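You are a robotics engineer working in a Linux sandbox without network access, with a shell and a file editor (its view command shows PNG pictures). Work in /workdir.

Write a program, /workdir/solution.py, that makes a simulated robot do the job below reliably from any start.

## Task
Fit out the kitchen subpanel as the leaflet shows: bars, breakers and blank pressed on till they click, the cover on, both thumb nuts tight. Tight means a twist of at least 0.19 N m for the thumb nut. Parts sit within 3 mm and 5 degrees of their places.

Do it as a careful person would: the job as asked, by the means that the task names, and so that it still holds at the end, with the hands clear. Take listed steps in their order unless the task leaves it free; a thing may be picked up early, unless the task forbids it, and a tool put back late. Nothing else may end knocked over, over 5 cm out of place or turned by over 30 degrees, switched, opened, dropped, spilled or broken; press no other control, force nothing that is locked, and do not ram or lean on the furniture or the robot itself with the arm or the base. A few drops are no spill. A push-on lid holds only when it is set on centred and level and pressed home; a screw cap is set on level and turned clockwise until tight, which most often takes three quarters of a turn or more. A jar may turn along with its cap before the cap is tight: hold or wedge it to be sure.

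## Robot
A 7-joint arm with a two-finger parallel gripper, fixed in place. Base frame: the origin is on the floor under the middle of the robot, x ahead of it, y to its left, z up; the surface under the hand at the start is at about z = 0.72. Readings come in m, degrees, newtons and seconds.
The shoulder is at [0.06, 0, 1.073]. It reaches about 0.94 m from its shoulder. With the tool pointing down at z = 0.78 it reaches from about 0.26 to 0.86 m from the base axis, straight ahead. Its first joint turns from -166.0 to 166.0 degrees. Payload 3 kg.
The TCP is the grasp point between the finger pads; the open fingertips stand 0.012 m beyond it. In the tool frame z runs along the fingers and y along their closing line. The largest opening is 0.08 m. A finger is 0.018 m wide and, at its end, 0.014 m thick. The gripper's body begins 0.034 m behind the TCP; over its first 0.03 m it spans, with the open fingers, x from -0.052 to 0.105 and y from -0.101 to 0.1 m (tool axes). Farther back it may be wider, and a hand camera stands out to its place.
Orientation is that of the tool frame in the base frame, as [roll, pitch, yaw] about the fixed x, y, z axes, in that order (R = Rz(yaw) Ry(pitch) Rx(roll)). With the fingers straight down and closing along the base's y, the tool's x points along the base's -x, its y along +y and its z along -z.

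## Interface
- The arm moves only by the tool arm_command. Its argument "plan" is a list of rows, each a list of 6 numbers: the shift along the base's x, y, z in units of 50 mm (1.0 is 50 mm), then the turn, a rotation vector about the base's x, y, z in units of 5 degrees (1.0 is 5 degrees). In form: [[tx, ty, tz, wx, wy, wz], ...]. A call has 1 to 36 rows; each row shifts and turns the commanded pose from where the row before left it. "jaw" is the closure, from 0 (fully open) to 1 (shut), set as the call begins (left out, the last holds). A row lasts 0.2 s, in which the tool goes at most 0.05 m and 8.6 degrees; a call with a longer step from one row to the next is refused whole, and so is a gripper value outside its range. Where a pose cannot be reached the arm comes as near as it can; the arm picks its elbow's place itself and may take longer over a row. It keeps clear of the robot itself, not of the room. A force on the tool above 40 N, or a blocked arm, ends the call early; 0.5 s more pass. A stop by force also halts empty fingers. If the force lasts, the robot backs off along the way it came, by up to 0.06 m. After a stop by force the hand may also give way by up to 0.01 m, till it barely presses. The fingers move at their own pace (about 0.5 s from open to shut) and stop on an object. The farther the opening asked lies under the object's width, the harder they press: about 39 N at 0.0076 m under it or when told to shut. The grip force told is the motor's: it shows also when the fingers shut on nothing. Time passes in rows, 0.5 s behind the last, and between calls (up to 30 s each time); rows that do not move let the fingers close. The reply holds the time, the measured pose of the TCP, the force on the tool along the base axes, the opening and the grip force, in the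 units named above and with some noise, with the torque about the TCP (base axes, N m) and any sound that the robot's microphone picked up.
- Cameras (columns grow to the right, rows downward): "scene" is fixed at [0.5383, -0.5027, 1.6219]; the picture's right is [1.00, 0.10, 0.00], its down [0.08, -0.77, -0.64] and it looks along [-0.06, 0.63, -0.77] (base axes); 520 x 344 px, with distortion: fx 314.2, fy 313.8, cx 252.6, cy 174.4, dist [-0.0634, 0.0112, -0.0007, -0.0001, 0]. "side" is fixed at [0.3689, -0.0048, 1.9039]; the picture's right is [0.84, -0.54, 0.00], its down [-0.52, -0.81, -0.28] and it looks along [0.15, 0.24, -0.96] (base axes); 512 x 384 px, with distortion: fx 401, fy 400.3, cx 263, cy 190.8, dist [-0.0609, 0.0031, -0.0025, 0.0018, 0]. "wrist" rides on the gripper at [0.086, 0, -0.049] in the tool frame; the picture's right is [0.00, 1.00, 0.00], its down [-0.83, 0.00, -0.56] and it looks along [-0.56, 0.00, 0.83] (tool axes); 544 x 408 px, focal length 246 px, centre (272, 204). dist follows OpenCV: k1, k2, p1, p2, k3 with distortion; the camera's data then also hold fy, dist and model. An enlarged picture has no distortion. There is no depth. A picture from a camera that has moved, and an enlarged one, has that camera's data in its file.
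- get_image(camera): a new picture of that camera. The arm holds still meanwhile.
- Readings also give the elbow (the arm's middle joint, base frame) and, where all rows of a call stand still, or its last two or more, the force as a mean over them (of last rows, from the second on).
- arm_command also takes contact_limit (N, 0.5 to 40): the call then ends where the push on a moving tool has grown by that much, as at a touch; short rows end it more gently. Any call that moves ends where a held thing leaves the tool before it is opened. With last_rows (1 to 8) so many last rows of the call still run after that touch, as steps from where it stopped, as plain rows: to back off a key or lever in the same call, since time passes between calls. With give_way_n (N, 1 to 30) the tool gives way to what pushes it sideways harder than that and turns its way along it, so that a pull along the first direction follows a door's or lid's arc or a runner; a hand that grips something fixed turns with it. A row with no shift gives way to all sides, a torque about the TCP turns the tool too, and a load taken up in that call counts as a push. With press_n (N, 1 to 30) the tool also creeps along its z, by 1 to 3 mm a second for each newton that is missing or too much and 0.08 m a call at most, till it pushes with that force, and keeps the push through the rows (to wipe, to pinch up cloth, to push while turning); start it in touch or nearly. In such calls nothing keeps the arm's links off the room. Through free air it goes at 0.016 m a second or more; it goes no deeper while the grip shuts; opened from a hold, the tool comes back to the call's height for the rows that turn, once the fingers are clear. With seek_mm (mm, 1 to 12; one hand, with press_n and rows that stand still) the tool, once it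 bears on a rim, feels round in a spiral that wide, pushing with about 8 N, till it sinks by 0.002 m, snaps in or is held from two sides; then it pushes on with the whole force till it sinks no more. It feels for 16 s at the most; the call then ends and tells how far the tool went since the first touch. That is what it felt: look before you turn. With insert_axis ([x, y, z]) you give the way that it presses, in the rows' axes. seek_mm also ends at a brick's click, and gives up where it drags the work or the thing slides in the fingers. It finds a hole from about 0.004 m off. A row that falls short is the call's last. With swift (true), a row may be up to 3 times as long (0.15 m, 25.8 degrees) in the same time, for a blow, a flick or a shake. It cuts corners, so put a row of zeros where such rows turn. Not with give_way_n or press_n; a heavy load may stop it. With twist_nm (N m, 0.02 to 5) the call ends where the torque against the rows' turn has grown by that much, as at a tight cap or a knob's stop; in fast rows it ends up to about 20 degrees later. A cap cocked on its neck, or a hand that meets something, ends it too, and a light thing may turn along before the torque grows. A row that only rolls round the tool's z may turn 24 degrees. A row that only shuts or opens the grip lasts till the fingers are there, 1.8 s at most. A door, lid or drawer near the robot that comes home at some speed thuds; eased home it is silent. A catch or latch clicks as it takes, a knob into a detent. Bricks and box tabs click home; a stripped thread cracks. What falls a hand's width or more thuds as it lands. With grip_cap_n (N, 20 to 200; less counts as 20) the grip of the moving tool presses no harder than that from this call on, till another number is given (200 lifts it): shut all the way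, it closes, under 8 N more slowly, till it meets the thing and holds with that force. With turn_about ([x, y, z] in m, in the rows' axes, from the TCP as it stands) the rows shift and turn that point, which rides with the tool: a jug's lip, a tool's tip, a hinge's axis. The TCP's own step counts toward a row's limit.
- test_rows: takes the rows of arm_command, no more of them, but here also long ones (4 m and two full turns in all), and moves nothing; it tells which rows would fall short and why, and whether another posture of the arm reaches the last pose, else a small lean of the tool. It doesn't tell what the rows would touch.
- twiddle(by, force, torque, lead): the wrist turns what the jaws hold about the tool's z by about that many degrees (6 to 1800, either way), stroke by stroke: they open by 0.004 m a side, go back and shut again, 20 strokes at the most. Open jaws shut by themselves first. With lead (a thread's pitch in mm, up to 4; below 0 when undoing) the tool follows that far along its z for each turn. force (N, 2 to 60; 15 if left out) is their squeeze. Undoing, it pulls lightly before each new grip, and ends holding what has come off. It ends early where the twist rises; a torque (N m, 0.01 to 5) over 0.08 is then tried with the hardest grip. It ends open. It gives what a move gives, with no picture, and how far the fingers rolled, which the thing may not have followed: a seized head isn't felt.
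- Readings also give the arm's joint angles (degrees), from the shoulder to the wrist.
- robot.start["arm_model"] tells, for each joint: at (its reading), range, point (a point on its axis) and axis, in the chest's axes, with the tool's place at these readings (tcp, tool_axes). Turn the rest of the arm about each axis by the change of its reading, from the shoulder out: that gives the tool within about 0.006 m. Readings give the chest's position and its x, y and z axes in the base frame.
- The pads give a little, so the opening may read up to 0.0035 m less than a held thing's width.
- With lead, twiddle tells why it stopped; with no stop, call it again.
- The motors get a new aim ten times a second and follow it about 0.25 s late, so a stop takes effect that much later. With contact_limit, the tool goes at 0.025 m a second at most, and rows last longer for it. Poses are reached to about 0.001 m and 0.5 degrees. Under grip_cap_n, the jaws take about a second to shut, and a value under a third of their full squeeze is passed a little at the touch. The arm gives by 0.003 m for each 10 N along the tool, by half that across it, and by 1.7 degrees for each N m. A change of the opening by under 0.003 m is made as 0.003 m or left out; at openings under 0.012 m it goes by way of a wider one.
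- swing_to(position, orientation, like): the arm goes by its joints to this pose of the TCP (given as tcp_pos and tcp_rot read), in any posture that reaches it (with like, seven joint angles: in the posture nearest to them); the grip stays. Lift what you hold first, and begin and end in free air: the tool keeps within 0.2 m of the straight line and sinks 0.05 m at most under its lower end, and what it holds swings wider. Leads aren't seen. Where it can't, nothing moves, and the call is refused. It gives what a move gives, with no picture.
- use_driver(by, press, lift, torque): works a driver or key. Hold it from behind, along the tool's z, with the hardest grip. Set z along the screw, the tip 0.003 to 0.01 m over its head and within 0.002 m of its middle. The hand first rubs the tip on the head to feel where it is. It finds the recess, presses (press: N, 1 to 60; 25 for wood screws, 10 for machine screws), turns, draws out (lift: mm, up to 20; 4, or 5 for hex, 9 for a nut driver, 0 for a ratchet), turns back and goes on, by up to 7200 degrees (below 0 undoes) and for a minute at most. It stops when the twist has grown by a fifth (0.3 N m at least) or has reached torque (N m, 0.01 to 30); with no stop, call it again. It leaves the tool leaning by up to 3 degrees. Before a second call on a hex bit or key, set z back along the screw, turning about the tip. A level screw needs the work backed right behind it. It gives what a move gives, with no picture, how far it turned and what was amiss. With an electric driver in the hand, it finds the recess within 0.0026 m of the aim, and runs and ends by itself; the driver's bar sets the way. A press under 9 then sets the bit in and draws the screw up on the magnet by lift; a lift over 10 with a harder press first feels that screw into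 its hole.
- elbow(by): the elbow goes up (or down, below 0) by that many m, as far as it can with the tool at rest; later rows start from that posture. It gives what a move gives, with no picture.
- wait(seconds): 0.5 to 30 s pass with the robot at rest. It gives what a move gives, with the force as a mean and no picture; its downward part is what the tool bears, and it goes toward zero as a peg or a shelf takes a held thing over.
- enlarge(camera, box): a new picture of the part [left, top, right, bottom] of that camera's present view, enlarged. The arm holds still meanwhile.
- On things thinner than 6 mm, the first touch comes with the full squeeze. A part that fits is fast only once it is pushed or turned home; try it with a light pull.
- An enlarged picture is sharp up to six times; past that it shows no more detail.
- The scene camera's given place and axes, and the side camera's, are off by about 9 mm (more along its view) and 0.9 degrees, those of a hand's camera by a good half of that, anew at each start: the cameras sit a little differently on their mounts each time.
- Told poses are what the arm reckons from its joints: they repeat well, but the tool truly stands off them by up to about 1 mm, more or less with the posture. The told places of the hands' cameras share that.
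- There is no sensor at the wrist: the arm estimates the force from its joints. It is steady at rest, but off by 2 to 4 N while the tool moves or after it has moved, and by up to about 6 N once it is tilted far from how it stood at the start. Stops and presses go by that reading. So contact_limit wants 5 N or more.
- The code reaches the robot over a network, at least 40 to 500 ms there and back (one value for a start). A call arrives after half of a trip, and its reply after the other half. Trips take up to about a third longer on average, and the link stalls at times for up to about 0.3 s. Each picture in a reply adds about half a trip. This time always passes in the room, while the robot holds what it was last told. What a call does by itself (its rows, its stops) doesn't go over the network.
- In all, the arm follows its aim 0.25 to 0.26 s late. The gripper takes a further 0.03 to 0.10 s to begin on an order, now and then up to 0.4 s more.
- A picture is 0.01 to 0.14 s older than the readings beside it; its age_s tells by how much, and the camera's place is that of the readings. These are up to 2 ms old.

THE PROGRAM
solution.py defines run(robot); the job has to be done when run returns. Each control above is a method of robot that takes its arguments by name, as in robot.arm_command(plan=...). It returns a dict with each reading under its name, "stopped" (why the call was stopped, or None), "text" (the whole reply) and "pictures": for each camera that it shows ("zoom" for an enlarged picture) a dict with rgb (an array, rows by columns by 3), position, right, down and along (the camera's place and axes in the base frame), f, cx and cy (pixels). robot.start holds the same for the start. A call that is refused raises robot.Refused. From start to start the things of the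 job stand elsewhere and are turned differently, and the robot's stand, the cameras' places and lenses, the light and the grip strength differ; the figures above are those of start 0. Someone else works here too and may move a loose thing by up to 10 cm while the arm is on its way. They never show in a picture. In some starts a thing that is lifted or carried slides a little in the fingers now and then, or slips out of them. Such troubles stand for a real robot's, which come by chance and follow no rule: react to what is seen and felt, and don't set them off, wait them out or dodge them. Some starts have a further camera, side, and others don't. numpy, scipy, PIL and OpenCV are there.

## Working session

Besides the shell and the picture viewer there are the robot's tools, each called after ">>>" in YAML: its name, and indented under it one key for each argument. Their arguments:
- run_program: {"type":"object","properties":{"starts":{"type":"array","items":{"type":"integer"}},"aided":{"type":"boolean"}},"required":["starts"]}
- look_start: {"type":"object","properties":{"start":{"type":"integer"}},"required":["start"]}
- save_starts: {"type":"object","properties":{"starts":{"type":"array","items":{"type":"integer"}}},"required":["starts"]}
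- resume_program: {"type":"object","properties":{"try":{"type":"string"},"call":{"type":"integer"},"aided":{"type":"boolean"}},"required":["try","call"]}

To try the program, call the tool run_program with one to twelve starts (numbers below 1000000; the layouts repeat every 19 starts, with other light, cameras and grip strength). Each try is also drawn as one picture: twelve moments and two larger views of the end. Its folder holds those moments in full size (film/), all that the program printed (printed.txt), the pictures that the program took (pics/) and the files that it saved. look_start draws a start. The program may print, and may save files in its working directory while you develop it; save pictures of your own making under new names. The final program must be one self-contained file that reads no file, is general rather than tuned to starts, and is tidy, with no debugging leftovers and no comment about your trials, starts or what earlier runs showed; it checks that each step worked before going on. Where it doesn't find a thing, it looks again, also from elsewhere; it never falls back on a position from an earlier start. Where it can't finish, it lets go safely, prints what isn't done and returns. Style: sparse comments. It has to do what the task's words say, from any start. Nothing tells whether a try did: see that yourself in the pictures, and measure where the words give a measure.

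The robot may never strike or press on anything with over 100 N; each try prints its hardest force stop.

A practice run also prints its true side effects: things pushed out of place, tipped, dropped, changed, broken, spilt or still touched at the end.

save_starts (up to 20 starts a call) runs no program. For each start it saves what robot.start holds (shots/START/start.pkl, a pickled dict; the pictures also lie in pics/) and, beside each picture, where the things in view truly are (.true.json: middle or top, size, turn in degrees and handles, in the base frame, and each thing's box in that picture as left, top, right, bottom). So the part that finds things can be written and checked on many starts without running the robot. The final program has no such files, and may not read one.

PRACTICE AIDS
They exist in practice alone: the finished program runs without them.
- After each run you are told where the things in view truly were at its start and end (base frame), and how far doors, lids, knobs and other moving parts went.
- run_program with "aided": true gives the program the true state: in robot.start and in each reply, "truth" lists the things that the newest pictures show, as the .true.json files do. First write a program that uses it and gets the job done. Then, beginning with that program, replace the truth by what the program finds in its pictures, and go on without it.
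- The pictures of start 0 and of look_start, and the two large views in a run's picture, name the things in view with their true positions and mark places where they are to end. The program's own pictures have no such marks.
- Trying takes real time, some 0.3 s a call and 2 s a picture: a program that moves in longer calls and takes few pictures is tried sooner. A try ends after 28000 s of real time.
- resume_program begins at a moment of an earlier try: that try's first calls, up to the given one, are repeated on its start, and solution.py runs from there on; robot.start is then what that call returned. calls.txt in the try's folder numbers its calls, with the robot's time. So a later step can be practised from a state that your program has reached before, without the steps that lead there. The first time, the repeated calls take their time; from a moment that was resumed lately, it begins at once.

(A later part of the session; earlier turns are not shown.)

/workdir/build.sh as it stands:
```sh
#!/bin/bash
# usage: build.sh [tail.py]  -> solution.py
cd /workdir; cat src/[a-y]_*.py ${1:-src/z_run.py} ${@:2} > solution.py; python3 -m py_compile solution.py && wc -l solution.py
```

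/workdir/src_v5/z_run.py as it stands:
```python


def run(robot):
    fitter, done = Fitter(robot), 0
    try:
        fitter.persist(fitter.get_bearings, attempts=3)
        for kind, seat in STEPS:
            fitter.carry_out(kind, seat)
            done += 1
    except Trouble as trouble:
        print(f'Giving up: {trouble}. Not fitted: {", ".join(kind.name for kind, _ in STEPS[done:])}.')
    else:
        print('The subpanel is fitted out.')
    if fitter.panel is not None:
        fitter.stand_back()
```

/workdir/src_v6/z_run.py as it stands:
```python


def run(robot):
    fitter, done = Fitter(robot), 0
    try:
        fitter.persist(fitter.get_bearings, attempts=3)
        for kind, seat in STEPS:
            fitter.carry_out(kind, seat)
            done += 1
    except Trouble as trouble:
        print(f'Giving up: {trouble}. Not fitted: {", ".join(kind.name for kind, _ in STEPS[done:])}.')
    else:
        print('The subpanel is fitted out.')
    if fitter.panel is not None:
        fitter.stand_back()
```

```bash
cd /workdir && cat src/i_hand.py
```

```text
# ---------------------------------------------------------------- picking up and setting down

LIFT = 55 * MM


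class Handler(Looker):
    """Takes parts, stands them up and sets them down."""

    def usable(self, pose, grips, obstacles, count=6, margin=3 * MM):
        """Some grips that the hand can take on a part at pose, best first."""
        tools = [pose @ grip.pose for grip in grips]
        if not tools:
            return []
        postures, reached = self.linkage.solve(tools + [backed(T, LIFT) for T in tools])
        joints, found = self.linkage.forward(postures)[1], []
        costs = [grip.cost + 12 * self.let_downs[grip] for grip in grips] + 1.5 * self.linkage.strain(postures[:len(grips)])
        for i in sorted(np.flatnonzero(reached.reshape(2, -1).all(0)), key=lambda i: costs[i]):
            room = self.room_for(obstacles, tools[i], grips[i].gap, joints[i], margin)
            if room >= margin:
                found.append((costs[i] - 1.5 * room / MM, i))
                if len(found) >= count:
                    break
        return [grips[i] for _, i in sorted(found)]

    @staticmethod
    def room_for(obstacles, tool, gap, joints, least):
        room = min(12 * MM, obstacles.arm_room(joints))
        ways = (raised, backed) if abs(tool[2, 1]) > 0.03 else (raised,)
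        for T in [tool] + [way(tool, height) for way in ways for height in (LIFT / 2, LIFT)]:
            if room >= least:
                room = min(room, obstacles.hand_room(T, gap, 12 * MM))
        return room

    def at_seat(self, kind, grips, seats):
        """The grips with which a part can be brought to one of its seats, each with that seat."""
        pairs = list(itertools.product(grips, seats))
        tools = [seat @ grip.pose for grip, seat in pairs]
        postures, reached = self.linkage.solve(tools + [raised(T, 0.1) for T in tools])
        strain = abs(postures[:len(pairs), 6] - self.linkage.easy[6].mean())
        return {pairs[i][0]: pairs[i][1] for i in np.argsort(-strain) if reached.reshape(2, -1).all(0)[i]}

    def onward(self, kind, rest, seats):
        """The grips that bring a part in this rest a step nearer to its seat."""
        if rest == 0:
            return list(self.at_seat(kind, [grip for grip in grips_at(kind, 0) if grip.final], seats))
        if kind in BARS:
            return ROLLS
        return [grip for grip in grips_at(kind, rest) if grip in grips_at(kind, 0)]

    def free_spot(self, thing, grip, lay, then=None, shun=None):
        """A pose on the bench at which the part can be set down, and taken again by one of the grips then."""
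        kind, obstacles = thing.kind, self.obstacles(thing)
        shape = kind.bulk
        local = np.array([(x, y, 0) for x in np.arange(-0.6, 0.61, 0.025) for y in np.arange(-0.18, 0.45, 0.025)])
        grid = apply(self.panel, local)
        space = cKDTree(obstacles.points[:, :2]).query(grid[:, :2])[0]
        reach = np.linalg.norm((grid - self.linkage.shoulder)[:, :2], axis=1)
        edge = np.minimum(local[:, :2] - BENCH[0], BENCH[1] - local[:, :2]).min(1)
        way = np.linspace(apply(inv(self.panel), thing.centre), local, 20)
        over_panel = (abs(way[..., :2]) < PANEL.shape.hi[:2]).all(2).mean(0)
        costs = 3 * (shape.radius + 0.07 - space).clip(0) + 0.5 * abs(reach - 0.58) + 1.5 * (0.14 - edge).clip(0)
        costs += 0.3 * np.linalg.norm(grid - thing.centre, axis=1) + 0.5 * np.sqrt(over_panel)
        keep = (space > (shape.hi - shape.lo)[:2].min() / 2 + 0.012) & (reach > 0.33) & (reach < 0.78)
        for place in self.bad_spots:
            costs += 0.3 * (np.linalg.norm(grid - place, axis=1) < 0.09)
        if shun is not None:
            keep &= np.linalg.norm(grid - shun, axis=1) > 0.16 + shape.radius
        places = []
        for i in np.argsort(costs):
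            if keep[i] and len(places) < 60 and all(np.linalg.norm(grid[i] - p) > 0.04 for p in places):
                places.append(grid[i])
        for group in (places[:4], places[4:20], places[20:]):
            poses = [shift(*p) @ spin(EZ, yaw) @ centred(kind, lay) for p in group for yaw in range(0, 360, 20)]
            poses = [T for T in poses if self.is_on_bench(shape, T) and obstacles.room(shape, T, 0.014) >= 0.014]
            if not poses:
                continue
            postures, reached = self.linkage.solve([T @ grip.pose for T in poses])
            joints = self.linkage.forward(postures)[1]
            strain = (abs(postures - self.linkage.easy.mean(1)) / np.ptp(self.linkage.easy, axis=1))[:, 3:].max(1)
            for i in np.argsort(strain):
                if (reached[i] and self.room_for(obstacles, poses[i] @ grip.pose, grip.gap, joints[i], 8 * MM) >= 8 * MM
                        and self.usable(poses[i], [grip], obstacles, 1)
                        and (then is None or self.usable(poses[i], then, obstacles, 1, 9 * MM))):
                    return poses[i]
        return None

    def is_on_bench(self, shape, T):
        corners = apply(inv(self.panel) @ T, shape.corners)[:, :2]
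        return (corners > BENCH[0] + 0.02).all() and (corners < BENCH[1] - 0.02).all()

    def grips_on(self, thing):
        return self.any_grips_on(thing) if thing.astray else grips_at(thing.kind, thing.rest)

    def any_grips_on(self, thing):
        return suiting(any_grips(thing.kind), raised(thing.pose, -self.ground), 0.65)

    def way_to_move(self, thing, grips, rest, **wishes):
        for grip in self.usable(thing.pose, grips, self.obstacles(thing))[:4]:
            spot = self.free_spot(thing, grip, thing.kind.rests[rest], **wishes)
            if spot is not None:
                return thing, grip, spot
        return None

    def way_back(self, thing, grips, margin=2 * MM):
        """A move that brings a part onto the open bench, as nearly upright as can be."""
        kind = thing.kind
        grips = self.usable(thing.pose, grips, self.obstacles(thing), 24, margin)
        for grip in [grip for grip in grips if slips_over(thing, grip)][:12]:
            better = [other for other in suiting(any_grips(kind), grip.lay) if other.rank < grip.rank]
            then = better[:40] if better and grip.rank >= len(kind.rests) else None
            spot = self.free_spot(thing, grip, grip.lay, then)
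            if spot is not None:
                return thing, grip, spot
        return None

    def next_move(self, thing, seats):
        """What to do next for a part, as (part, grip, where to set it down or None); None if nothing can be done."""
        if thing.astray:
            return self.way_back(thing, self.any_grips_on(thing))
        kind, rest = thing.kind, thing.rest
        onward = self.onward(kind, rest, seats)
        if rest == 0 or kind in BARS:
            grips = self.usable(thing.pose, onward, self.obstacles(thing), margin=(4 if rest else 3) * MM)
            move = (thing, grips[0], None) if grips else None
        else:
            move = self.way_to_move(thing, onward, 0, then=self.onward(kind, 0, seats))
        return move or self.way_to_move(thing, grips_at(kind, rest), rest, then=onward)

    def awkward_move(self, thing, seats):
        kind, rest = thing.kind, thing.rest
        move = not thing.astray and self.way_to_move(thing, awkward_grips_at(kind, rest), rest, then=self.onward(kind, rest, seats))
        if move:
            return move
        grips = self.any_grips_on(thing)
        steep = [grip for grip in grips if (thing.pose @ grip.pose)[2, 2] < -0.85]
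        steep = [rolled(grip, angle) for grip in steep[::2 * (len(steep) // 1200) + 1] for angle in (-7, 7, -13, 13, -19, 19)]
        return self.way_back(thing, steep + grips, 1.2 * MM)

    def way_to_push(self, thing, _):
        """A shove that takes a part to where it can be gripped, or else away from the panel's wall."""
        shape, obstacles, grips = thing.kind.bulk, self.obstacles(thing), self.grips_on(thing)[:200]
        tight = min(obstacles.room(shape, thing.pose, 2 * MM), 2 * MM) - MM
        every, worths = list(shoves(thing, self.panel)), {}
        for push in {tuple(shove.push) for shove in every}:
            poses = [shift(*np.multiply(push, share)) @ thing.pose for share in (0.3, 0.65, 1)]
            if self.is_on_bench(shape, poses[-1]) and all(obstacles.room(shape, T, 2 * MM) >= tight for T in poses):
                off_wall = abs((abs(apply(inv(self.panel) @ poses[-1], shape.centre)) - PANEL.shape.hi)[:2].max())
                worths[push] = off_wall + bool(self.usable(poses[-1], grips, obstacles, 1, 5 * MM))
        for push in sorted(worths, key=worths.get, reverse=True):
            for shove in self.usable(thing.pose, [shove for shove in every if tuple(shove.push) == push], obstacles, 12, 1.5 * MM):
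                if self.usable(shift(*push) @ thing.pose, [shove], obstacles, 1, 1.5 * MM):
                    return thing, shove, None
        return None

    def way_to_clear(self, thing, _):
        """A move that takes a neighbour out of the way."""
        loose = [t for t in self.things if t.kind in STOCK and not (t.fitted or t.astray) and t is not thing]
        loose.sort(key=lambda t: np.linalg.norm(t.centre - thing.centre) - t.kind.shape.radius)
        grips = self.grips_on(thing)[:400]

        def free_without(others):
            return self.usable(thing.pose, grips, self.obstacles(thing, *others), 1)

        for count in range(1, 6):
            if free_without(loose[:count]):
                for other in loose[:count]:
                    if not free_without([t for t in loose[:count] if t is not other]):
                        move = (self.way_to_move(other, grips_at(other.kind, other.rest), other.rest, shun=thing.centre)
                                or self.way_to_move(other, awkward_grips_at(other.kind, other.rest), other.rest, shun=thing.centre))
                        if move:
                            return move
        return None

    def hover(self, thing, grip):
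        """Goes over a part and, unless it is hidden from there, makes sure that it has not moved."""
        self.let_downs[grip] += 1
        self.arm.jaws(grip.gap)
        self.travel(backed(thing.pose @ grip.pose, LIFT))
        view = self.view()
        if self.share_shown(view, thing) > (0.2 if thing.kind is COVER else 0.45) and not (thing.astray and thing.steady):
            ground = None if thing.astray else self.ground
            score, T = settle([view], thing.kind, thing.pose, self.bodies(thing), ground, (3, 1.5, 1, 0.6))
            if score < 0.55 or apart(T, thing.pose)[0] > 5 * MM:
                raise Trouble(f'the {thing.kind.name} is not where it was')
            thing.pose = raised(T, max(0.0, self.ground - 0.5 * MM - thing.kind.lowest(T)))
        self.recheck(view, thing)
        if not self.usable(thing.pose, [grip], self.obstacles(thing), margin=MM):
            raise Trouble(f'something is in the way of the {thing.kind.name}')

    def descend(self, goal):
        """A touch just short of the goal is taken for the bench."""
        arm = self.arm
        arm.follow([backed(goal, LIFT - 5 * MM)])
        if arm.feel(goal, 9, 2.5 * MM):
            if arm.tool[2, 3] > goal[2, 3] + 2.5 * MM:
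                arm.follow([backed(goal, LIFT)])
                raise Trouble('the hand met something')
            arm.follow([backed(goal, max(0.0, arm.tool[2, 3] - goal[2, 3]) + MM)])

    def take(self, thing, grip):
        arm = self.arm
        self.hover(thing, grip)
        self.descend(thing.pose @ grip.pose)
        if thing.astray:
            arm.pinch_softly()
        arm.jaws(SHUT)
        widths = np.array([12, 17, 21]) * MM if thing.astray and thing.kind in BARS else grip.width
        if np.min(abs(arm.gap + 1.5 * MM - widths)) > 3.5 * MM or arm.reply['grip_force'] < 10:
            arm.jaws(grip.gap)
            arm.follow([backed(arm.aim, LIFT)], stride=0.01)
            raise Trouble(f'the {thing.kind.name} was not gripped')
        self.held, self.in_hand, self.width = thing, inv(arm.aim) @ thing.pose, arm.gap
        self.grip, self.lay = grip, thing.kind.rests[thing.rest] if grip.lay is None else grip.lay
        top = raised(arm.aim, LIFT)
        if thing.astray and arm.follow([raised(arm.aim, 0.025)], stride=0.003, contact_limit=20) and arm.gap > self.width - 3 * MM:
            self.let_go(grip.gap)
            raise Trouble(f'the {thing.kind.name} is stuck')
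        self.let_downs.clear()
        arm.follow([raised(arm.aim, 8 * MM), top], stride=0.02)
        self.check_hold()

    def check_hold(self):
        if self.arm.gap < self.width - 3 * MM:
            raise Trouble(f'the {self.held.kind.name} slipped out')

    def look_at_hand(self, *also):
        """Measures how the part sits in the fingers. Gives the view."""
        arm, kind, shape = self.arm, self.held.kind, self.held.kind.shape
        self.check_hold()
        view = self.view(np.vstack([apply(arm.tool @ self.in_hand, shape.corners * 1.1), *also]))
        loose = np.r_[np.array([5, 0.5, 5]) * MM, np.radians([1.5, 10, 15 if kind is NUT else 1.5])]
        slides = itertools.product((0, -6, 6), (0, 6), (0, -12, 12))
        if kind is BLANK:  # black in black fingers: only its slide along them can be told
            loose[[0, 4]], slides = (0.4 * MM, np.radians(0.5)), [(0, z, 0) for z in (0, 3, 6, 9)]
        best, enough = (None, 0), 0.88 if kind is BLANK else 0.92 if kind is NUT else 0.72
        for x, z, a in slides:
            guess = arm.tool @ shift(x * MM, 0, z * MM) @ spin(EY, a) @ self.in_hand
            found = fit_part([view], kind, guess, loose, (3, 2, 1, 0.6), self.bodies(), arm.tool[:3, :3])
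            best = max(best, found, key=lambda f: f[1])
            if best[1] > enough:
                break
        if best[1] > 0.4:
            self.in_hand = inv(arm.tool) @ best[0]
        self.agreement = best[1]
        return view

    def let_go(self, gap, lift=LIFT):
        arm = self.arm
        if self.held:
            self.held.pose, self.held = arm.tool @ self.in_hand, None
        arm.jaws(gap)
        arm.follow([raised(arm.aim, z * MM) for z in (4, 8, 12, 20)] + [raised(arm.aim, lift)], stride=0.02)

    def set_down(self, spot):
        arm, thing = self.arm, self.held
        try:
            self.travel(raised(spot @ inv(self.in_hand), 0.075))
        except NoWay:
            self.travel(raised(spot @ inv(self.in_hand), 0.04))
        if thing.kind not in BARS:
            self.recheck(self.look_at_hand())
        goal = spot @ inv(self.in_hand)
        if not arm.feel(raised(goal, 4 * MM), 7, 5 * MM):
            arm.follow([raised(goal, -1.2 * MM)], stride=0.0015, contact_limit=6)
        self.check_hold()
        if arm.tool[2, 3] > goal[2, 3] + 9 * MM:
            arm.follow([raised(arm.aim, LIFT)])
            self.bad_spots.append(apply(spot, thing.kind.shape.centre))
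            raise Trouble('the spot is not free')
        self.let_go(self.grip.gap)
        thing.pose, thing.confirmed = spot, False

    def shove(self, thing, grip):
        arm, start = self.arm, thing.pose @ grip.pose
        self.hover(thing, grip)
        self.descend(start)
        arm.follow([shift(*grip.push) @ start], stride=0.005, contact_limit=12)
        thing.pose, thing.confirmed = shift(*(arm.tool - start)[:2, 3]) @ thing.pose, False
        arm.follow([shift(*-3 * MM * unit(grip.push)) @ arm.aim, raised(arm.aim, LIFT)], stride=0.015)

    def roll(self, thing, grip):
        """Rolls a lying bar onto its base: one pad's edge presses on the base's side, the other pad backs it up."""
        arm = self.arm
        self.hover(thing, grip)
        arm.jaws(ROLL_GAP)
        path = [thing.pose @ T for T in grip.path]
        self.descend(raised(path[0], 6 * MM))
        arm.follow(path[:1], stride=0.002, rest=1)
        arm.follow(path[1:], rest=1)
        arm.jaws(ROLL_GAP + 10 * MM)
        arm.follow([raised(arm.aim, LIFT)], stride=0.015)
        thing.pose = thing.pose @ inv(thing.kind.rests[1]) @ shift(y=4 * MM)
```

```bash
cd /workdir && cat src/d_seek.py
```

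```text
# ---------------------------------------------------------------- finding things by their tones

def ramp(v, zero, one):
    return ((v - zero) / (one - zero)).clip(0, 1)


def bench_colour(pixels, percentile):
    """The colour of the bench top among the pixels, to undo the camera's cast and brightness."""
    r, g, b = pixels.T.astype(np.float32)
    warmth = (r - b) / (r + 1)
    woody = (r > g) & (g > b) & (r > 70) & (warmth < 0.6)
    return np.median(pixels[woody & (warmth > np.percentile(warmth[woody], percentile))], 0)


def tone_maps(rgb, wood):
    """Per pixel, how much (0 to 255) it looks like each tone."""
    rgb = cv2.GaussianBlur(rgb.astype(np.float32), (0, 0), 0.6)
    gain = np.float32([1.0, 0.83, 0.62] / wood)
    glare = ramp(rgb.max(2, keepdims=True), 235, 255)
    hue, sat, val = cv2.split(cv2.cvtColor(rgb * (gain * (1 - glare) + gain.mean() * glare), cv2.COLOR_RGB2HSV))

    def band(centre, full, none):
        return ramp(abs(wrap(hue - centre)), none, full)

    lit = ramp(val, 0.15, 0.28)
    maps = {
        WOOD: band(33, 9, 18) * ramp(sat, 0.16, 0.26) * ramp(sat, 0.62, 0.52) * ramp(val, 0.3, 0.5),
        DARK: np.maximum(ramp(val, 0.62, 0.42) * ramp(sat, 0.42, 0.26), ramp(val, 0.26, 0.16)),
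        RED: band(0, 9, 17) * ramp(sat, 0.35, 0.55) * lit,
        BLUE: band(220, 20, 35) * ramp(sat, 0.25, 0.42) * lit,
        GREEN: band(128, 30, 50) * ramp(sat, 0.2, 0.35) * lit,
        YELLOW: band(50, 8, 15) * ramp(sat, 0.42, 0.58) * ramp(val, 0.3, 0.5),
        COPPER: band(20, 7, 14) * ramp(sat, 0.44, 0.58) * lit,
        BRASS: np.maximum(band(42, 11, 19) * ramp(sat, 0.52, 0.66) * lit,
                          band(54, 10, 16) * ramp(sat, 0.06, 0.15) * ramp(val, 1.1, 1.25)),
        WHITE: ramp(sat, 0.24, 0.14) * ramp(val, 0.75, 1.0),
        GREY: ramp(sat, 0.24, 0.14) * ramp(val, 0.3, 0.45)}
    maps[DULL] = np.maximum(maps[DARK], maps[GREY])
    return np.dstack([(maps[tone] * 255).astype(np.uint8) for tone in range(len(maps))])


def look_up(view, points, tones):
    uv = view.project(points)
    column, row = np.moveaxis(uv.round().astype(int).clip(0, view.size - 1), -1, 0)
    return view.maps[row, column, tones] / 255, view.inside(uv)


def likeness(views, kind, T, others, offsets=np.zeros((1, 3)), ground=None):
    """How well the tones in the views fit a part at T, for each offset. Bare bench should show round it."""
    shape = kind.shape
    points, tones = shape.spots, shape.tones
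    if ground is not None:
        corners = apply(T, shape.corners)
        ring = np.linspace(0, 2 * np.pi, 24, endpoint=False)
        out = np.c_[np.cos(ring), np.sin(ring), np.zeros(24)]
        outer = corners[(corners @ out.T).argmax(0)]
        halo = np.vstack([outer, (outer + np.roll(outer, 1, 0)) / 2]) + np.vstack([out, out]) * ((7 if kind in BARS else 4) * MM + 0.06 * shape.radius)
        halo[:, 2] = ground
        points, tones = np.vstack([points, apply(inv(T), halo)]), np.r_[tones, np.full(48, WOOD)]
    world = apply(T, points)
    groups, mirrors = np.unique(tones), np.zeros(len(tones), bool)
    if kind is NEUTRAL_BAR:  # its sides mirror the bench
        mirrors[:len(shape.spots)] = shape.normals @ T[2, :3] < 0.5
    total, count = np.zeros((len(offsets), len(groups))), np.zeros((len(offsets), len(groups)))
    for view in views:
        eye = apply(inv(T), view.pose[:3, 3])
        facing = np.ones(len(points))
        facing[:len(shape.spots)] = (unit(eye - shape.spots) * shape.normals).sum(1)
        index = np.flatnonzero((facing > 0.15) & ~mirrors)
        index = index[~shape.hides(points[index], eye, -0.05 * MM)]
        index = index[~view.blocked(world[index], others)]
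        value, inside = look_up(view, world[index] + offsets[:, None], tones[index])
        if kind is NEUTRAL_BAR:
            value -= 2.5 * (tones[index] == WOOD) * look_up(view, world[index] + offsets[:, None], GREY)[0]
        member = (tones[index, None] == groups) * facing[index, None]
        total += (value * inside) @ member
        count += inside @ member
    weight = np.where(groups == WOOD, 0.6, 1.0)
    shown = count / (count + 1.5) if kind in BARS else np.ones_like(count)
    return (total / (count + 1.5)) @ weight / ((0.3 + 0.7 * shown) @ weight)


def anchors(view, kind, others, ground):
    """Places at which the view shows much of the kind's tone, with their strength."""
    scale = view.f / max(view.pose[2, 3] - ground, 0.05)
    sigma = kind.blur * scale
    shrink = max(1.0, sigma / 2)
    tone = cv2.resize(view.maps[..., kind.tone] / np.float32(255), None, fx=1 / shrink, fy=1 / shrink, interpolation=cv2.INTER_AREA)
    near, far = (cv2.GaussianBlur(tone, (0, 0), k * sigma / shrink, borderType=cv2.BORDER_REPLICATE) for k in (1, 4))
    tone = near - far if kind.tone in (GREY, DARK) else near
    floor = 0.03 if kind is PANEL else 0.2
    rows, columns = np.nonzero((tone >= cv2.dilate(tone, np.ones((7, 7)))) & (tone > floor))
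    height = np.median(kind.shape.spots[kind.shape.tones == kind.tone, 2])
    places = view.on_plane((np.c_[columns, rows] + 0.5) * shrink - 0.5, ground + (height if len(kind.rests) == 1 else 0.02))
    free = ~view.blocked(places, others)
    return list(zip(tone[rows, columns][free], [view] * free.sum(), places[free]))


def settle(views, kind, T, others, ground, reaches):
    """Fits a part at its height and tilt; gives how well it fits (0 to 1) and its pose. Ground is the bench's, if it lies on it."""
    T, agreement = fit_part(views, kind, T, slack(10, 1, 0.3, 10), reaches, others)
    score = 0.65 * likeness(views, kind, T, others, ground=ground)[0] + 0.35 * agreement
    return score, T if ground is None else raised(T, max(0.0, ground - 0.5 * MM - kind.lowest(T)))


def showing(views, place, others, count):
    """The views that show a place largest."""
    place = np.array([place])
    good = [v for v in views if v.inside(v.project(place), 10)[0] and not v.blocked(place + [0, 0, 0.01], others)[0]]
    return sorted(good, key=lambda v: np.linalg.norm(place - v.pose[:3, 3]) ** 2 / v.f)[:count]


def hub(kind):
    """The middle of a patch of the tone by which a kind is sought."""
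    coloured = kind.shape.spots[kind.shape.tones == kind.tone]
    return (coloured[coloured[:, 1] > 0] if kind is COVER else coloured).mean(0)


def poses_near(views, kind, place, others, ground):
    """The best poses of a part whose tone shows at place."""
    shape = kind.shape
    stride = shape.radius / 14 if shape.radius > 0.1 else 4 * MM
    steps = np.arange(-4, 5) * stride
    offsets = np.array([(x, y, 0) for x in steps for y in steps])
    period = 360 if kind is COVER else kind.period
    trials = []
    for rest, yaw in itertools.product(kind.rests, np.arange(0, period, 6 if shape.radius > 0.1 else 12)):
        T = raised(spin(EZ, yaw) @ rest, ground)
        T[:2, 3] += place[:2] - apply(T, hub(kind))[:2]
        scores = likeness(views[:2], kind, T, others, offsets, ground)
        trials.append((scores.max(), shift(*offsets[scores.argmax()]) @ T))
    trials.sort(key=lambda trial: -trial[0])
    chosen = []
    for score, T in trials:
        if score > max(0.35, trials[0][0] - 0.12) and len(chosen) < 4 and all(apart(T, U)[1] > 20 for U in chosen):
            chosen.append(T)
    reaches = (16, 10, 6, 4, 2, 1) if shape.radius > 0.1 else (5, 3, 2, 1)
    return [settle(views, kind, T, others, ground, reaches) for T in chosen]


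def toggle_shows(views, kind, T):
    """How dark the views are where the toggle of a breaker at T would be."""
    toggle, values = kind.shape.solids[2], []
    spots = [(p, n) for p, n in toggle.surface(1.5 * MM) if p[2] > 0.062]
    points, normals = np.array(spots).transpose(1, 0, 2)
    for view in views:
        facing = (unit(apply(inv(T), view.pose[:3, 3]) - points) * normals).sum(1) > 0.2
        world = apply(T, points[facing])
        value, inside = look_up(view, world[~view.blocked(world, [(kind.shape, T)])], DARK)
        values += list(value[inside])
    return np.sum(values) / (len(values) + 2)


def holes_show(views, kind, T, others):
    """How far the views speak for (up to 0.6) or against the dark holes of a bar at T."""
    holes = [(x, 5.8 * s, 14, 0, s, 0) for x in np.arange(-4, 5) * 11 for s in (1, -1)] + [(x, 0, 0, 0, 0, -1) for x in (-40, 40)]
    points, normals = np.hsplit(np.array(holes, float), 2)
    contrasts = [0.0] * 6
    for view in views:
        world = apply(T, points * MM)
        shown = (unit(view.pose[:3, 3] - world) * (normals @ T[:3, :3].T)).sum(1) > 0.3
        shown &= view.inside(view.project(world), 8) & ~view.blocked(world, others)
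        if shown.any():
            uv = view.project(world[shown] + np.outer([0, -5.5, 5.5], T[:3, 0] * MM)[:, None])
            hole, *beside = sample(view.smooth, uv).mean(2)
            contrasts += list(ramp(hole / np.minimum(*beside), 1, 0.9) - 0.4)
    return np.mean(contrasts)


def centred(kind, rest):
    """A resting part with its middle over the origin."""
    return shift(*-apply(rest, kind.shape.centre)[:2]) @ rest


def polish(views, kind, T, others, ground):
    """Refits a part, minding that a bar looks alike along its length and a breaker from both ends."""
    guesses = [T]
    if kind in BARS:
        middle = shift(*apply(T, kind.shape.centre)[:2], ground) @ spin(EZ, heading(T[:3, 0]))
        guesses = [middle @ shift(x=d * MM) @ spin(EZ, yaw) @ centred(kind, kind.rests[rest])
                   for d in (0, -5, 5, -11, 11, -17, 17, -23, 23) for rest, yaw in ((0, 0), (1, 0), (1, 180))]
    reaches = (10, 6, 4, 2, 1, 0.6) if kind is COVER else (4, 2.5, 1.5, 1, 0.6)
    score, T = max((settle(views, kind, U, others, ground, reaches) for U in guesses),
                   key=lambda f: f[0] + (0.25 * holes_show(views, kind, f[1], others) if kind in BARS else 0))
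    if kind in BREAKERS:
        turned = settle(views, kind, T @ spin(EZ, 180), others, ground, (1.5, 1, 0.6))
        return max((score, T), turned, key=lambda f: f[0] + 0.5 * toggle_shows(views, kind, f[1]))
    return score, T


def overlaps(kind, T, others):
    inner = apply(T, kind.shape.centre + 0.7 * (kind.shape.spots - kind.shape.centre))
    return any((shape.depth(apply(inv(U), inner)) < 0).mean() > 0.05 for shape, U in others)


def seek(views, kind, others, ground, wanted=1, allowed=lambda place: True):
    """Up to wanted parts of a kind in the views, as (score, pose), best first."""
    leads = [a for v in views for a in anchors(v, kind, others, ground) if allowed(a[2])]
    places = np.array([place for _, _, place in leads]).reshape(-1, 3)
    reach = max(0.015, kind.shape.radius / 3)
    strengths = np.array([strength for strength, _, _ in leads])
    support = [strength + 0.3 * np.sqrt(strengths[np.linalg.norm(places - place, axis=1) < reach].sum())
               for strength, _, place in leads]
    tried, found = [], []
    for i in np.argsort(support)[::-1]:
        _, view, place = leads[i]
        if len(tried) < 5 + 4 * wanted and all(np.linalg.norm(place - p) > reach for p in tried):
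            tried.append(place)
            best = [view] + [v for v in showing(views, place, others, 3) if v is not view][:2]
            for _, T in poses_near(best, kind, place, others, ground):
                if allowed(apply(T, kind.shape.centre)) and not overlaps(kind, T, others):
                    found.append(settle(showing(views, apply(T, kind.shape.centre), others, 6) or best, kind, T, others, ground, (2, 1)))
    chosen = []
    for score, T in sorted(found, key=lambda f: -f[0]):
        if score > 0.4 and not overlaps(kind, T, [(kind.shape, U) for _, U in chosen]):
            chosen.append((score, T))
    return chosen[:wanted]


def find_leaflet(views, panel):
    """The leaflet stands behind the panel and roughly faces the way it does. Its foot is told by paper meeting wood."""
    def border(out):
        foot = [(x, -out) for x in np.linspace(-200, 200, 21)]
        sides = [(x, s) for x in (-210 - out, 210 + out) for s in np.linspace(10, 100, 10)]
        return np.array([(x, s * (0.475 if s > 0 else 1), 0.88 * max(s, 0)) for x, s in foot + sides]) * MM

    points, tones = np.vstack([border(-8), border(8)]), np.repeat([WHITE, WOOD], 41)
    grid = np.array([(x, y, 0) for x in np.arange(-0.42, 0.43, 0.01) for y in np.arange(0.13, 0.42, 0.008)])
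    offsets, trials = grid @ panel[:3, :3].T, []
    views = showing(views, apply(panel, [0, 0.25, 0]), [], 4) or views
    for yaw in np.arange(-25, 26, 2.5):
        T = panel @ spin(EZ, yaw)
        values, inside = np.array([look_up(view, apply(T, points) + offsets[:, None], tones) for view in views]).swapaxes(0, 1)
        means = (values * inside).sum(0) / (inside.sum(0) + 0.3)
        scores = (means[:, :41] * means[:, 41:]).mean(1)
        trials.append((scores.max(), shift(*offsets[scores.argmax()]) @ T))
    best = max(trials, key=lambda trial: trial[0])[1]
    T = settle(views, LEAFLET, best, [(PANEL.bulk, panel)], panel[2, 3], (8, 6, 4, 2))[1]
    return T if apart(T, best)[0] < 0.02 and apart(T, best)[1] < 4 else best
```

```bash
cd /workdir && cat src/d_stray.py; cat t_ex.py
```

```text
# ---------------------------------------------------------------- finding parts that have fallen anyhow

CUBE = np.array(list(itertools.product((0, -1, 1), repeat=3)))


def accounted(view, points, others, tone):
    """Where the view would show the tone anyway, because the first known surface on the ray has it."""
    eye = view.pose[:3, 3]
    rays, ranges = unit(points - eye), np.full((2, len(points)), np.inf)
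    for shape, T in others:
        near = np.flatnonzero(np.linalg.norm(np.cross(rays, apply(T, shape.centre) - eye), axis=1) < shape.radius + 2 * MM)
        for solid in shape.solids if len(near) else ():
            alike = int(solid.may_show(tone))
            found = solid.range_along(apply(inv(T), eye), rays[near] @ T[:3, :3], 1.5 * MM * alike)
            ranges[alike, near] = np.minimum(ranges[alike, near], found)
    return ranges[1] < ranges[0]


def tone_places(views, kind, others, ground):
    """Points in space at which the views agree on the kind's tone and no known thing accounts for it, best first."""
    heights, rays = ground + np.arange(0.002, 0.13, 0.002), []
    for view in views:
        eye = view.pose[:3, 3]
        places = np.reshape([place for _, _, place in sorted(anchors(view, kind, [], ground), key=lambda a: -a[0])], (-1, 3))
        for place in places[~accounted(view, places, others, kind.tone)][:10]:
            rays.append(eye + np.outer((heights - eye[2]) / (place[2] - eye[2]), place - eye))
    if not rays:
        return []
    points = np.vstack(rays)
    total, count = np.zeros((2, len(points)))
    for view in views:
        index = np.flatnonzero(view.inside(view.project(points), 3))
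        index = index[~view.blocked(points[index], others)]
        index = index[~accounted(view, points[index], others, kind.tone)]
        total[index] += look_up(view, points[index, None] + CUBE * kind.blur / 2, kind.tone)[0].mean(1)
        count[index] += 1
    scores, places = (total / (count + 1)).reshape(len(rays), -1), []
    for i in np.argsort(-scores.max(1)):
        if scores[i].max() > 0.2:
            place = np.average(rays[i], 0, scores[i] ** 8)
            if all(np.linalg.norm(place - p) > max(0.025, kind.shape.radius / 2) for p in places):
                places.append(place)
    return places


def changes(view, earlier, level):
    """Per pixel, how much (0 to 1) a view differs from an earlier one from the same place."""
    pixels = np.mgrid[:view.size[0], :view.size[1]].T
    uv = earlier.project(view.on_plane(pixels.reshape(-1, 2), level)).reshape(pixels.shape)
    now, before = view.smooth.astype(np.float32), sample(earlier.smooth, uv)
    change = np.linalg.norm(now - before * np.median(now / before), axis=2) / 2048
    return ramp(cv2.GaussianBlur(change.clip(0, 4), (0, 0), 1.0), 0.5, 2.5) * earlier.inside(uv, 2)


def new_bar(pairs, panel, others):
    """Where a bar has come to lie in the panel, and along what heading, by pairs of views from before and after."""
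    grid = np.mgrid[20:45:6, -105:106:3, -150:151:3].transpose(1, 2, 3, 0)[..., ::-1] * MM
    points = apply(panel, grid.reshape(-1, 3))
    total, count = np.zeros((2, len(points)))
    for earlier, view in pairs:
        uv = view.project(points)
        shown = view.inside(uv, 2) & ~view.blocked(points, others)
        total += shown * sample(changes(view, earlier, panel[2, 3] + FLOOR * MM), uv.reshape(-1, grid.shape[2], 2)).ravel()
        count += shown
    for shape, T in others[1:]:
        total *= shape.depth(apply(inv(T), points)) > 16 * MM
    layers, found = (total / (count + 1)).reshape(grid.shape[:3]) ** 2, []
    y, x = np.mgrid[-60:61:3, -60:61:3]
    for yaw in np.radians(np.arange(0, 180, 3)):
        along, across = x * np.cos(yaw) + y * np.sin(yaw), y * np.cos(yaw) - x * np.sin(yaw)
        kernel = ramp(abs(along), 62, 44) * np.exp(-(across / 8) ** 2)
        scores = np.array([cv2.filter2D(layer, -1, kernel / kernel.sum(), borderType=cv2.BORDER_CONSTANT) for layer in layers])
        found.append((scores.max(), panel @ shift(*grid.reshape(-1, 3)[scores.argmax()]) @ spin(EZ, np.degrees(yaw))))
    return max(found, key=lambda f: f[0])


def tones_fit(views, kind, T, others, offsets=np.zeros((1, 3))):
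    """Like likeness, on any background: the kind's tone should end where the part's patch of it does."""
    patch = kind.shape.toned(kind.tone)
    corners, spill = apply(T, patch.solids[1].corners if kind is COVER else patch.corners), []
    for view in views:
        ray = unit(corners.mean(0) - view.pose[:3, 3])
        across = unit(np.cross(ray, view.pose[:3, 0]))
        out = circle(0, 0, 0, 1, 16) @ np.array([across, np.cross(ray, across), ray])
        outer = corners[(corners @ out.T).argmax(0)]
        ring = np.vstack([outer, (outer + np.roll(outer, 1, 0)) / 2]) + np.vstack([out, out]) * 2 * MM
        value, inside = look_up(view, ring + offsets[:, None], kind.tone)
        spill.append((value * inside).mean(1))
    return likeness(views, kind, T, others, offsets) - 0.6 * np.mean(spill, 0)


def attitudes(kind):
    step = 8 if kind is COVER else 22.5
    for tilt in np.arange(0, 25 if kind is COVER else 181, step):
        rolls = np.linspace(0, 360, 4 * max(1, round(90 * np.sin(np.radians(tilt)) / step)), endpoint=False)
        rolls = rolls[rolls < (180 if kind in BARS + (BLANK,) else 360)] if 0 < tilt < 180 and kind is not NUT else [0]
        for roll, yaw in itertools.product(rolls, np.arange(0, 360, step)):
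            yield spin(EZ, yaw) @ spin(EY, tilt) @ spin(EZ, roll)


def lookalikes(kind, T):
    """Other poses in which the patch of the kind's tone would look much the same."""
    if kind in BARS:
        return [T @ shift(x=d * MM) for d in (-22, -11, 11, 22)]
    if kind is COVER:
        return [T @ shift(y=0.176) @ spin(EZ, 180)]
    patch = kind.shape.toned(kind.tone)
    middle = shift(*patch.solids[0].corners.mean(0) if kind is NUT else patch.centre)
    turns = [spin(EZ, yaw) @ spin(EX, a) for yaw in range(0, min(kind.period, 360), 90 if kind is DOUBLE else 180) for a in (0, 180)]
    return [T @ middle @ turn @ inv(middle) for turn in turns[1:]]


class Stray:
    """Works out the pose of a part that may lie in any attitude, on anything, from close views."""

    def __init__(self, views, kind, others, ground):
        self.views, self.kind, self.others, self.ground = views, kind, others, ground
        self.points = np.vstack([apply(T, shape.cloud) for shape, T in others])

    def sunk(self, T):
        """How deep the part would be in the bench or in something else."""
        kind = self.kind
        under = [-COVERED.distance(apply(inv(U) @ T, kind.shape.corners), 0.0) for shape, U in self.others if shape is COVER.bulk]
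        return max(0.0, self.ground - kind.lowest(T), -kind.bulk.distance(apply(inv(T), self.points), 0.0), *under)

    def fall(self, T, head_start=5 * MM):
        """How far the part would have to come down to rest on something. The stabs may bear it or let it by."""
        points, middle = apply(T, self.kind.shape.cloud) + head_start * EZ, apply(T, self.kind.shape.centre)
        falls = [(points[:, 2] - self.ground).min()]
        for shape, U in self.others + [(STAB_ROW, self.others[0][1])]:
            falls.append(falls[-1])
            if np.linalg.norm((apply(U, shape.centre) - middle)[:2]) < shape.radius + self.kind.shape.radius:
                ranges = np.array([solid.range_along(apply(inv(U), points), -U[2:3, :3], 0.0) for solid in shape.solids])
                falls[-1] = ranges[ranges > 0].min(initial=falls[-1])
        return min(np.array(falls[-2:]) - head_start, key=abs)

    def nudged(self, T, angle):
        middle, angle = shift(*apply(T, hub(self.kind))), angle * (0.3 if self.kind is COVER else 1)
        return [middle @ spin(axis, a) @ inv(middle) @ T for axis in (EX, EY, EZ) for a in (angle, -angle)]

    def climb(self, T):
        """Turns and shifts the part by ever smaller steps while the tones fit better."""
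        for size in (12, 12, 8, 8, 5, 3):
            turned, offsets = [T] + self.nudged(T, size), CUBE * size * MM / 2
            scores = np.array([tones_fit(self.views, self.kind, U, self.others, offsets) for U in turned])
            scores -= [10 * abs(self.fall(U, 0.012) + offsets[:, 2]).clip(0, 0.015) for U in turned]
            i, k = np.unravel_index(scores.argmax(), scores.shape)
            T = shift(*offsets[k]) @ turned[i]
        return T

    def rate(self, T, loose=slack(6, 6, 10, 10)):
        """Fits the edges; gives how well the part then fits, and its pose."""
        views, kind = self.views, self.kind
        T, agreement = fit_part(views, kind, T, loose, (6, 4, 2.5, 1.5, 1, 0.6), self.others)
        score = 0.4 * tones_fit(views, kind, T, self.others)[0] + 0.6 * agreement
        score -= 25 * (max(0.0, self.sunk(T) - 2.5 * MM) + np.clip(abs(self.fall(T)) - 2 * MM, 0, 6 * MM))
        if kind in BARS:
            score += 0.3 * holes_show(views, kind, T, self.others)
        return score + (0.1 * (toggle_shows(views, kind, T) - 1) if kind in BREAKERS else 0), T

    def best(self, place):
        kind, trials, chosen, offsets = self.kind, [], [], CUBE * 6 * MM
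        for R in attitudes(kind):
            T = shift(*place) @ R @ shift(*-hub(kind))
            fall = self.fall(T, 0.02)
            T = raised(T, -fall * (abs(fall) < 0.016))
            if self.sunk(T) < 0.018:
                scores = tones_fit(self.views, kind, T, self.others, offsets) - 10 * abs(offsets[:, 2]) - 0.1 * (abs(fall) > 0.016)
                T = shift(*offsets[scores.argmax()]) @ T
                level = max(R[2, :3] @ rest[2, :3] for rest in kind.rests + kind.odd_rests) > 0.98
                trials.append((scores.max() + 0.1 * level - 10 * self.sunk(T), T))
        twins = [spin(EZ, yaw) for yaw in range(0, 360, 180 if kind in BARS else kind.period)]
        for score, T in sorted(trials, key=lambda trial: -trial[0])[:200]:
            if score > 0.2 and len(chosen) < 10 and all(apart(T @ twin, U)[1] > 35 for U in chosen for twin in twins):
                chosen.append(T)
        found = sorted((self.rate(self.climb(T)) for T in chosen), key=lambda f: -f[0])
        found += [self.rate(U) for _, T in found[:3] for U in lookalikes(kind, T)]
        return self.refined(found)

    def bar_along(self, line):
        """The best pose of a bar that lies about along the x axis of line."""
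        kind, found = self.kind, []
        for rest, aside in itertools.product(kind.rests + kind.odd_rests + [spin(EX, 180)], (-6, -2, 2, 6)):
            T = line @ shift(0, aside * MM, 8 * MM) @ frame(rest[:3, :3], np.zeros(3)) @ shift(*-kind.shape.centre)
            found.append(self.rate(raised(T, -self.fall(T, 0.02))))
        found.sort(key=lambda f: -f[0])
        return self.refined(found + [self.rate(T @ shift(x=d * MM)) for _, T in found[:3] for d in (-11, -5, 5, 11)])

    def refined(self, found):
        kind = self.kind
        for angle in (20, 12, 20, 8):
            score, T = max(found, key=lambda f: f[0], default=(0, None))
            if 0.1 < score < 0.8:
                guesses = self.nudged(T, angle) + [T @ spin(EZ, 180)] + [shift(*d * angle * MM / 3) @ T for d in CUBE[[1, 2, 3, 6, 9, 18]]]
                found += [self.rate(U) for U in guesses]
        return max(found, key=lambda f: f[0], default=(0, None))


def nearest_rest(kind, T, ground):
    """The pose nearest to T in which a part lies on the bench in one of its usual ways."""
    ways = [(U, rest) for U in (T, T @ spin(EZ, 180))[:1 + (kind in BARS)] for rest in kind.rests]
    T, rest = max(ways, key=lambda way: way[0][2, :3] @ way[1][2, :3])
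    turn = T[:3, :3] @ rest[:3, :3].T
    yaw = heading([turn[0, 0] + turn[1, 1], turn[1, 0] - turn[0, 1]])
    return shift(*apply(T, kind.shape.centre)[:2], ground) @ spin(EZ, yaw) @ centred(kind, rest)
exec(open('/workdir/replay.py').read())
import sys
KINDS={k.name:k for k in list(STOCK)+[LEAFLET]}
def case(run,n):
    D=pickle.load(open(f'runs/{run}/ex_{n}.pkl','rb')); off=min(rl.log(run))-1
    L=rl.log(run); P=pics(run); ks=[m for m in sorted(L) if L[m][1] in('get_image','enlarge')]; P=P[len(P)-len(ks):] if len(P)>=len(ks) else P
    V=[]
    for m in [m for m in ks if m<=n][-3:]:
        r=[L[x][3] for x in sorted(L) if x<m and L[x][3]['t'] is not None][-1]
        v=View(picture(P[ks.index(m)]),frame(Rotation.from_euler('xyz',r['tcp_rot'],degrees=True).as_matrix(),r['tcp_pos']),r['finger_gap'],D['mount']); v.maps=tone_maps(v.rgb,D['wood']); V.append(v)
    others=[(PANEL.bulk,D['panel'])]+[(KINDS[k].bulk,T) for k,T,f in D['things']]
    return V,KINDS[D['kind']],D['place'],others,D['panel']
if __name__=='__main__':
  ims=[]
  for arg in sys.argv[1:]:
    run,ns=arg.split(':')
    for n in ns.split(','):
        V,kind,place,others,P=case(run,int(n)); g=P[2,3]; t=time.time()
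        places=[p for p in tone_places(V,kind,others,g) if np.linalg.norm(p-place)<kind.shape.radius+.02]; T=None
        for p in places[:1]:
            sc,T=Stray(V,kind,others,g).best(p)
            print(n,kind.name,(apply(inv(P),p)*1e3).round(),round(sc,2),T is not None and (T[2,:3].round(2),'low %.1f'%((kind.lowest(T)-g)*1e3),overlaps(kind,T,others),'tones %.2f'%tones_fit(V,kind,T,others)[0],'like %.2f'%likeness(V,kind,T,others)[0]),round(time.time()-t))
        if not places: print(n,'no places')
        ims+=[draw(v,[(kind.shape,T)] if T is not None else [],1) for v in V]+[tonepic(V[1])]
  mont(ims,'v/a.png',4,0.7)
```

```bash
cd /workdir && ./build.sh && timeout 550 python3 t_ex.py 038_start8:871,905,974 038_start7:1201 038_start10:1372; grep -n examine runs/038_start8/trace.txt | tail -8; grep -n "n1201" runs/038_start7/trace.txt; grep -n "n1372" runs/038_start10/trace.txt
```

```text
2445 solution.py
871 no places
905 thumb nut [-139.   -7.   89.] 0.82 (array([-0.03, -0.03,  1.  ]), 'low 75.0', True, 'tones 0.92', 'like 0.92') 7
974 no places
1201 blank [122.  12.  77.] 0.22 (array([-0.35, -0.33,  0.88]), 'low 85.3', False, 'tones 0.20', 'like 0.21') 17
1372 blank [123.  11.  75.] 0.26 (array([-0.95, -0.03, -0.3 ]), 'low 66.2', True, 'tones 0.33', 'like 0.34') 15
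229:  examine True thu [ 46. -89.] rest0 z 69 up [0.87 0.   0.49] astray True cpu 14 n1114
235:  examine True thu [ 42. -88.] rest0 z 61 up [ 0.77  0.   -0.64] astray True cpu 13 n1131
246:  examine True thu [-153.  -44.] rest0 z 78 up [-0.02  0.02  1.  ] astray True cpu 5 n1157
252:  examine True thu [-426.  -29.] rest0 z 8 up [0. 0. 1.] astray False cpu 3 n1179
319:  examine False thu [-51.  84.] rest0 z 77 up [0. 0. 1.] astray True cpu 29 n1333
321:  examine True thu [-64.  67.] rest0 z 77 up [ 0.01 -0.03 -1.  ] astray True cpu 16 n1360
326:  examine True thu [-399.   -2.] rest0 z 13 up [ 1. -0.  0.] astray True cpu 4 n1384
332:  examine True thu [-372.   21.] rest0 z 8 up [0. 0. 1.] astray False cpu 3 n1408
243:  examine True bla [119.   7.] rest0 z 60 up [0.12 0.18 0.98] astray True cpu 15 n1201
244:  way_back NONE n1201
245:  way_back NONE n1201
246:  !! the blank cannot be got at n1201
245:  examine True bla [125.  -3.] rest0 z 62 up [ 0.96 -0.09  0.25] astray True cpu 16 n1372
246:  way_back NONE n1372
247:  way_back NONE n1372
248:  !! the blank cannot be got at n1372
```

```bash
cd /workdir && awk 'length>124 {print FILENAME":"FNR": "length}' src/*.py | wc -l; awk 'length>124 {print FILENAME":"FNR": "$0}' src/*.py; grep -n "agreement" src/*.py | grep "self\.\(panel_\)\?agreement"; python3 -m pyflakes solution.py 2>&1 | head; cat ed.py
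```

```text
31
src/b_models.py:88:     return Kind('leaflet', Shape([Solid(face, WHITE), Solid(prop, None, False)], step=8, patch=40), WHITE, [UPRIGHT], blur=60)
src/d_seek.py:59:         halo = np.vstack([outer, (outer + np.roll(outer, 1, 0)) / 2]) + np.vstack([out, out]) * ((7 if kind in BARS else 4) * MM + 0.06 * shape.radius)
src/d_seek.py:90:     tone = cv2.resize(view.maps[..., kind.tone] / np.float32(255), None, fx=1 / shrink, fy=1 / shrink, interpolation=cv2.INTER_AREA)
src/d_seek.py:102:     """Fits a part at its height and tilt; gives how well it fits (0 to 1) and its pose. Ground is the bench's, if it lies on it."""
src/d_seek.py:158:     holes = [(x, 5.8 * s, 14, 0, s, 0) for x in np.arange(-4, 5) * 11 for s in (1, -1)] + [(x, 0, 0, 0, 0, -1) for x in (-40, 40)]
src/d_seek.py:214:                     found.append(settle(showing(views, apply(T, kind.shape.centre), others, 6) or best, kind, T, others, ground, (2, 1)))
src/d_seek.py:235:         values, inside = np.array([look_up(view, apply(T, points) + offsets[:, None], tones) for view in views]).swapaxes(0, 1)
src/d_stray.py:26:         places = np.reshape([place for _, _, place in sorted(anchors(view, kind, [], ground), key=lambda a: -a[0])], (-1, 3))
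src/d_stray.py:74:         scores = np.array([cv2.filter2D(layer, -1, kernel / kernel.sum(), borderType=cv2.BORDER_CONSTANT) for layer in layers])
src/d_stray.py:111:     turns = [spin(EZ, yaw) @ spin(EX, a) for yaw in range(0, min(kind.period, 360), 90 if kind is DOUBLE else 180) for a in (0, 180)]
src/d_stray.py:125:         under = [-COVERED.distance(apply(inv(U) @ T, kind.shape.corners), 0.0) for shape, U in self.others if shape is COVER.bulk]
src/d_stray.py:170:                 scores = tones_fit(self.views, kind, T, self.others, offsets) - 10 * abs(offsets[:, 2]) - 0.1 * (abs(fall) > 0.016)
src/d_stray.py:196:                 guesses = self.nudged(T, angle) + [T @ spin(EZ, 180)] + [shift(*d * angle * MM / 3) @ T for d in CUBE[[1, 2, 3, 6, 9, 18]]]
src/f_world.py:120:             yield from ([first + lift, np.mean(over, 0)], [np.mean(over, 0), last + lift], [first + lift, *over, last + lift])
src/g_look.py:137:         return any((abs(apply(inv(t.pose), place)) < COVER.shape.hi + 0.008)[:2].all() for t in self.things if t.kind is COVER)
src/g_look.py:147:             for _, T in seek(views, kind, self.bodies(), self.ground, wanted, lambda p: self.may_be_at(kind, p) and not self.on_cover(p)):
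src/g_look.py:283:                 for _, U in seek([wide], kind, others, self.ground, 1, lambda p: self.on_bench(p) and np.linalg.norm(p - thing.centre) < 0.3):
src/g_look.py:284:                     score, T = max((score, T), polish([wide], kind, U, others, self.ground), key=lambda f: f[0] + 0.05 * (f[1] is T))
src/h_grips.py:48:             y = y if top == 60 else np.sign(y) * (23.5 + fingertip(90 - abs(a)) * (a * y > 0) + (9.5 + abs(a) / 5) * (a * y <= 0))
src/h_grips.py:49:             grips += pinch((s * (half - depth + fingertip(a)), y, top / 2), EZ, leaning(s * EX, EY, a), top, cost + abs(a) / 4)
src/h_grips.py:51:             grips += pinch((s * (half - 17 + fingertip(a)), 0, z), EY, leaning(s * EX, EZ, a), 75.6, 40 + abs(a) / 4 - z / 4)
src/h_grips.py:162:                     yield from pinch(point, closing, back, np.ptp(held), np.hypot(u, w) / 3 + 200 / touch + 25 * (np.ptp(held) > 70))
src/h_grips.py:167:     other = Grip(grip.pose @ shift(z=-abs(degrees) / 6 * MM) @ spin(EX, degrees), grip.width / MM, grip.cost + abs(degrees), play=8)
src/h_grips.py:208:         for grip, turn in itertools.product([grip for grip in left if grip in fitting], range(0, 180, 30 if kind is NUT else 180)):
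src/i_hand.py:133:         move = not thing.astray and self.way_to_move(thing, awkward_grips_at(kind, rest), rest, then=self.onward(kind, rest, seats))
src/i_hand.py:138:         steep = [rolled(grip, angle) for grip in steep[::2 * (len(steep) // 1200) + 1] for angle in (-7, 7, -13, 13, -19, 19)]
src/i_hand.py:152:             for shove in self.usable(thing.pose, [shove for shove in every if tuple(shove.push) == push], obstacles, 12, 1.5 * MM):
src/i_hand.py:171:                                 or self.way_to_move(other, awkward_grips_at(other.kind, other.rest), other.rest, shun=thing.centre))
src/i_hand.py:217:         if thing.astray and arm.follow([raised(arm.aim, 0.025)], stride=0.003, contact_limit=20) and arm.gap > self.width - 3 * MM:
src/j_job.py:38:         for group, way in itertools.product((strays, loose), (self.next_move, self.awkward_move, self.way_to_clear, self.way_to_push)):
src/j_job.py:88:         panel, agreement = fit([view], PANEL.shape if inside else CROWN, self.panel, slack(2, 0.2, 0.01, 0.2), (2, 1.2, 0.8, 0.6), others)
src/i_hand.py:246:        self.agreement = best[1]
src/j_job.py:90:        self.panel_agreement = agreement
python3.13: No module named pyflakes
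def sub(p,a,b):
    p='/workdir/'+p; s=open(p).read(); assert s.count(a)==1,(p,s.count(a),a); open(p,'w').write(s.replace(a,b))
def between(p,a,b,new):
    p='/workdir/'+p; s=open(p).read(); i=s.index(a); k=s.index(b,i) if b else len(s); open(p,'w').write(s[:i]+new+s[k:])
```

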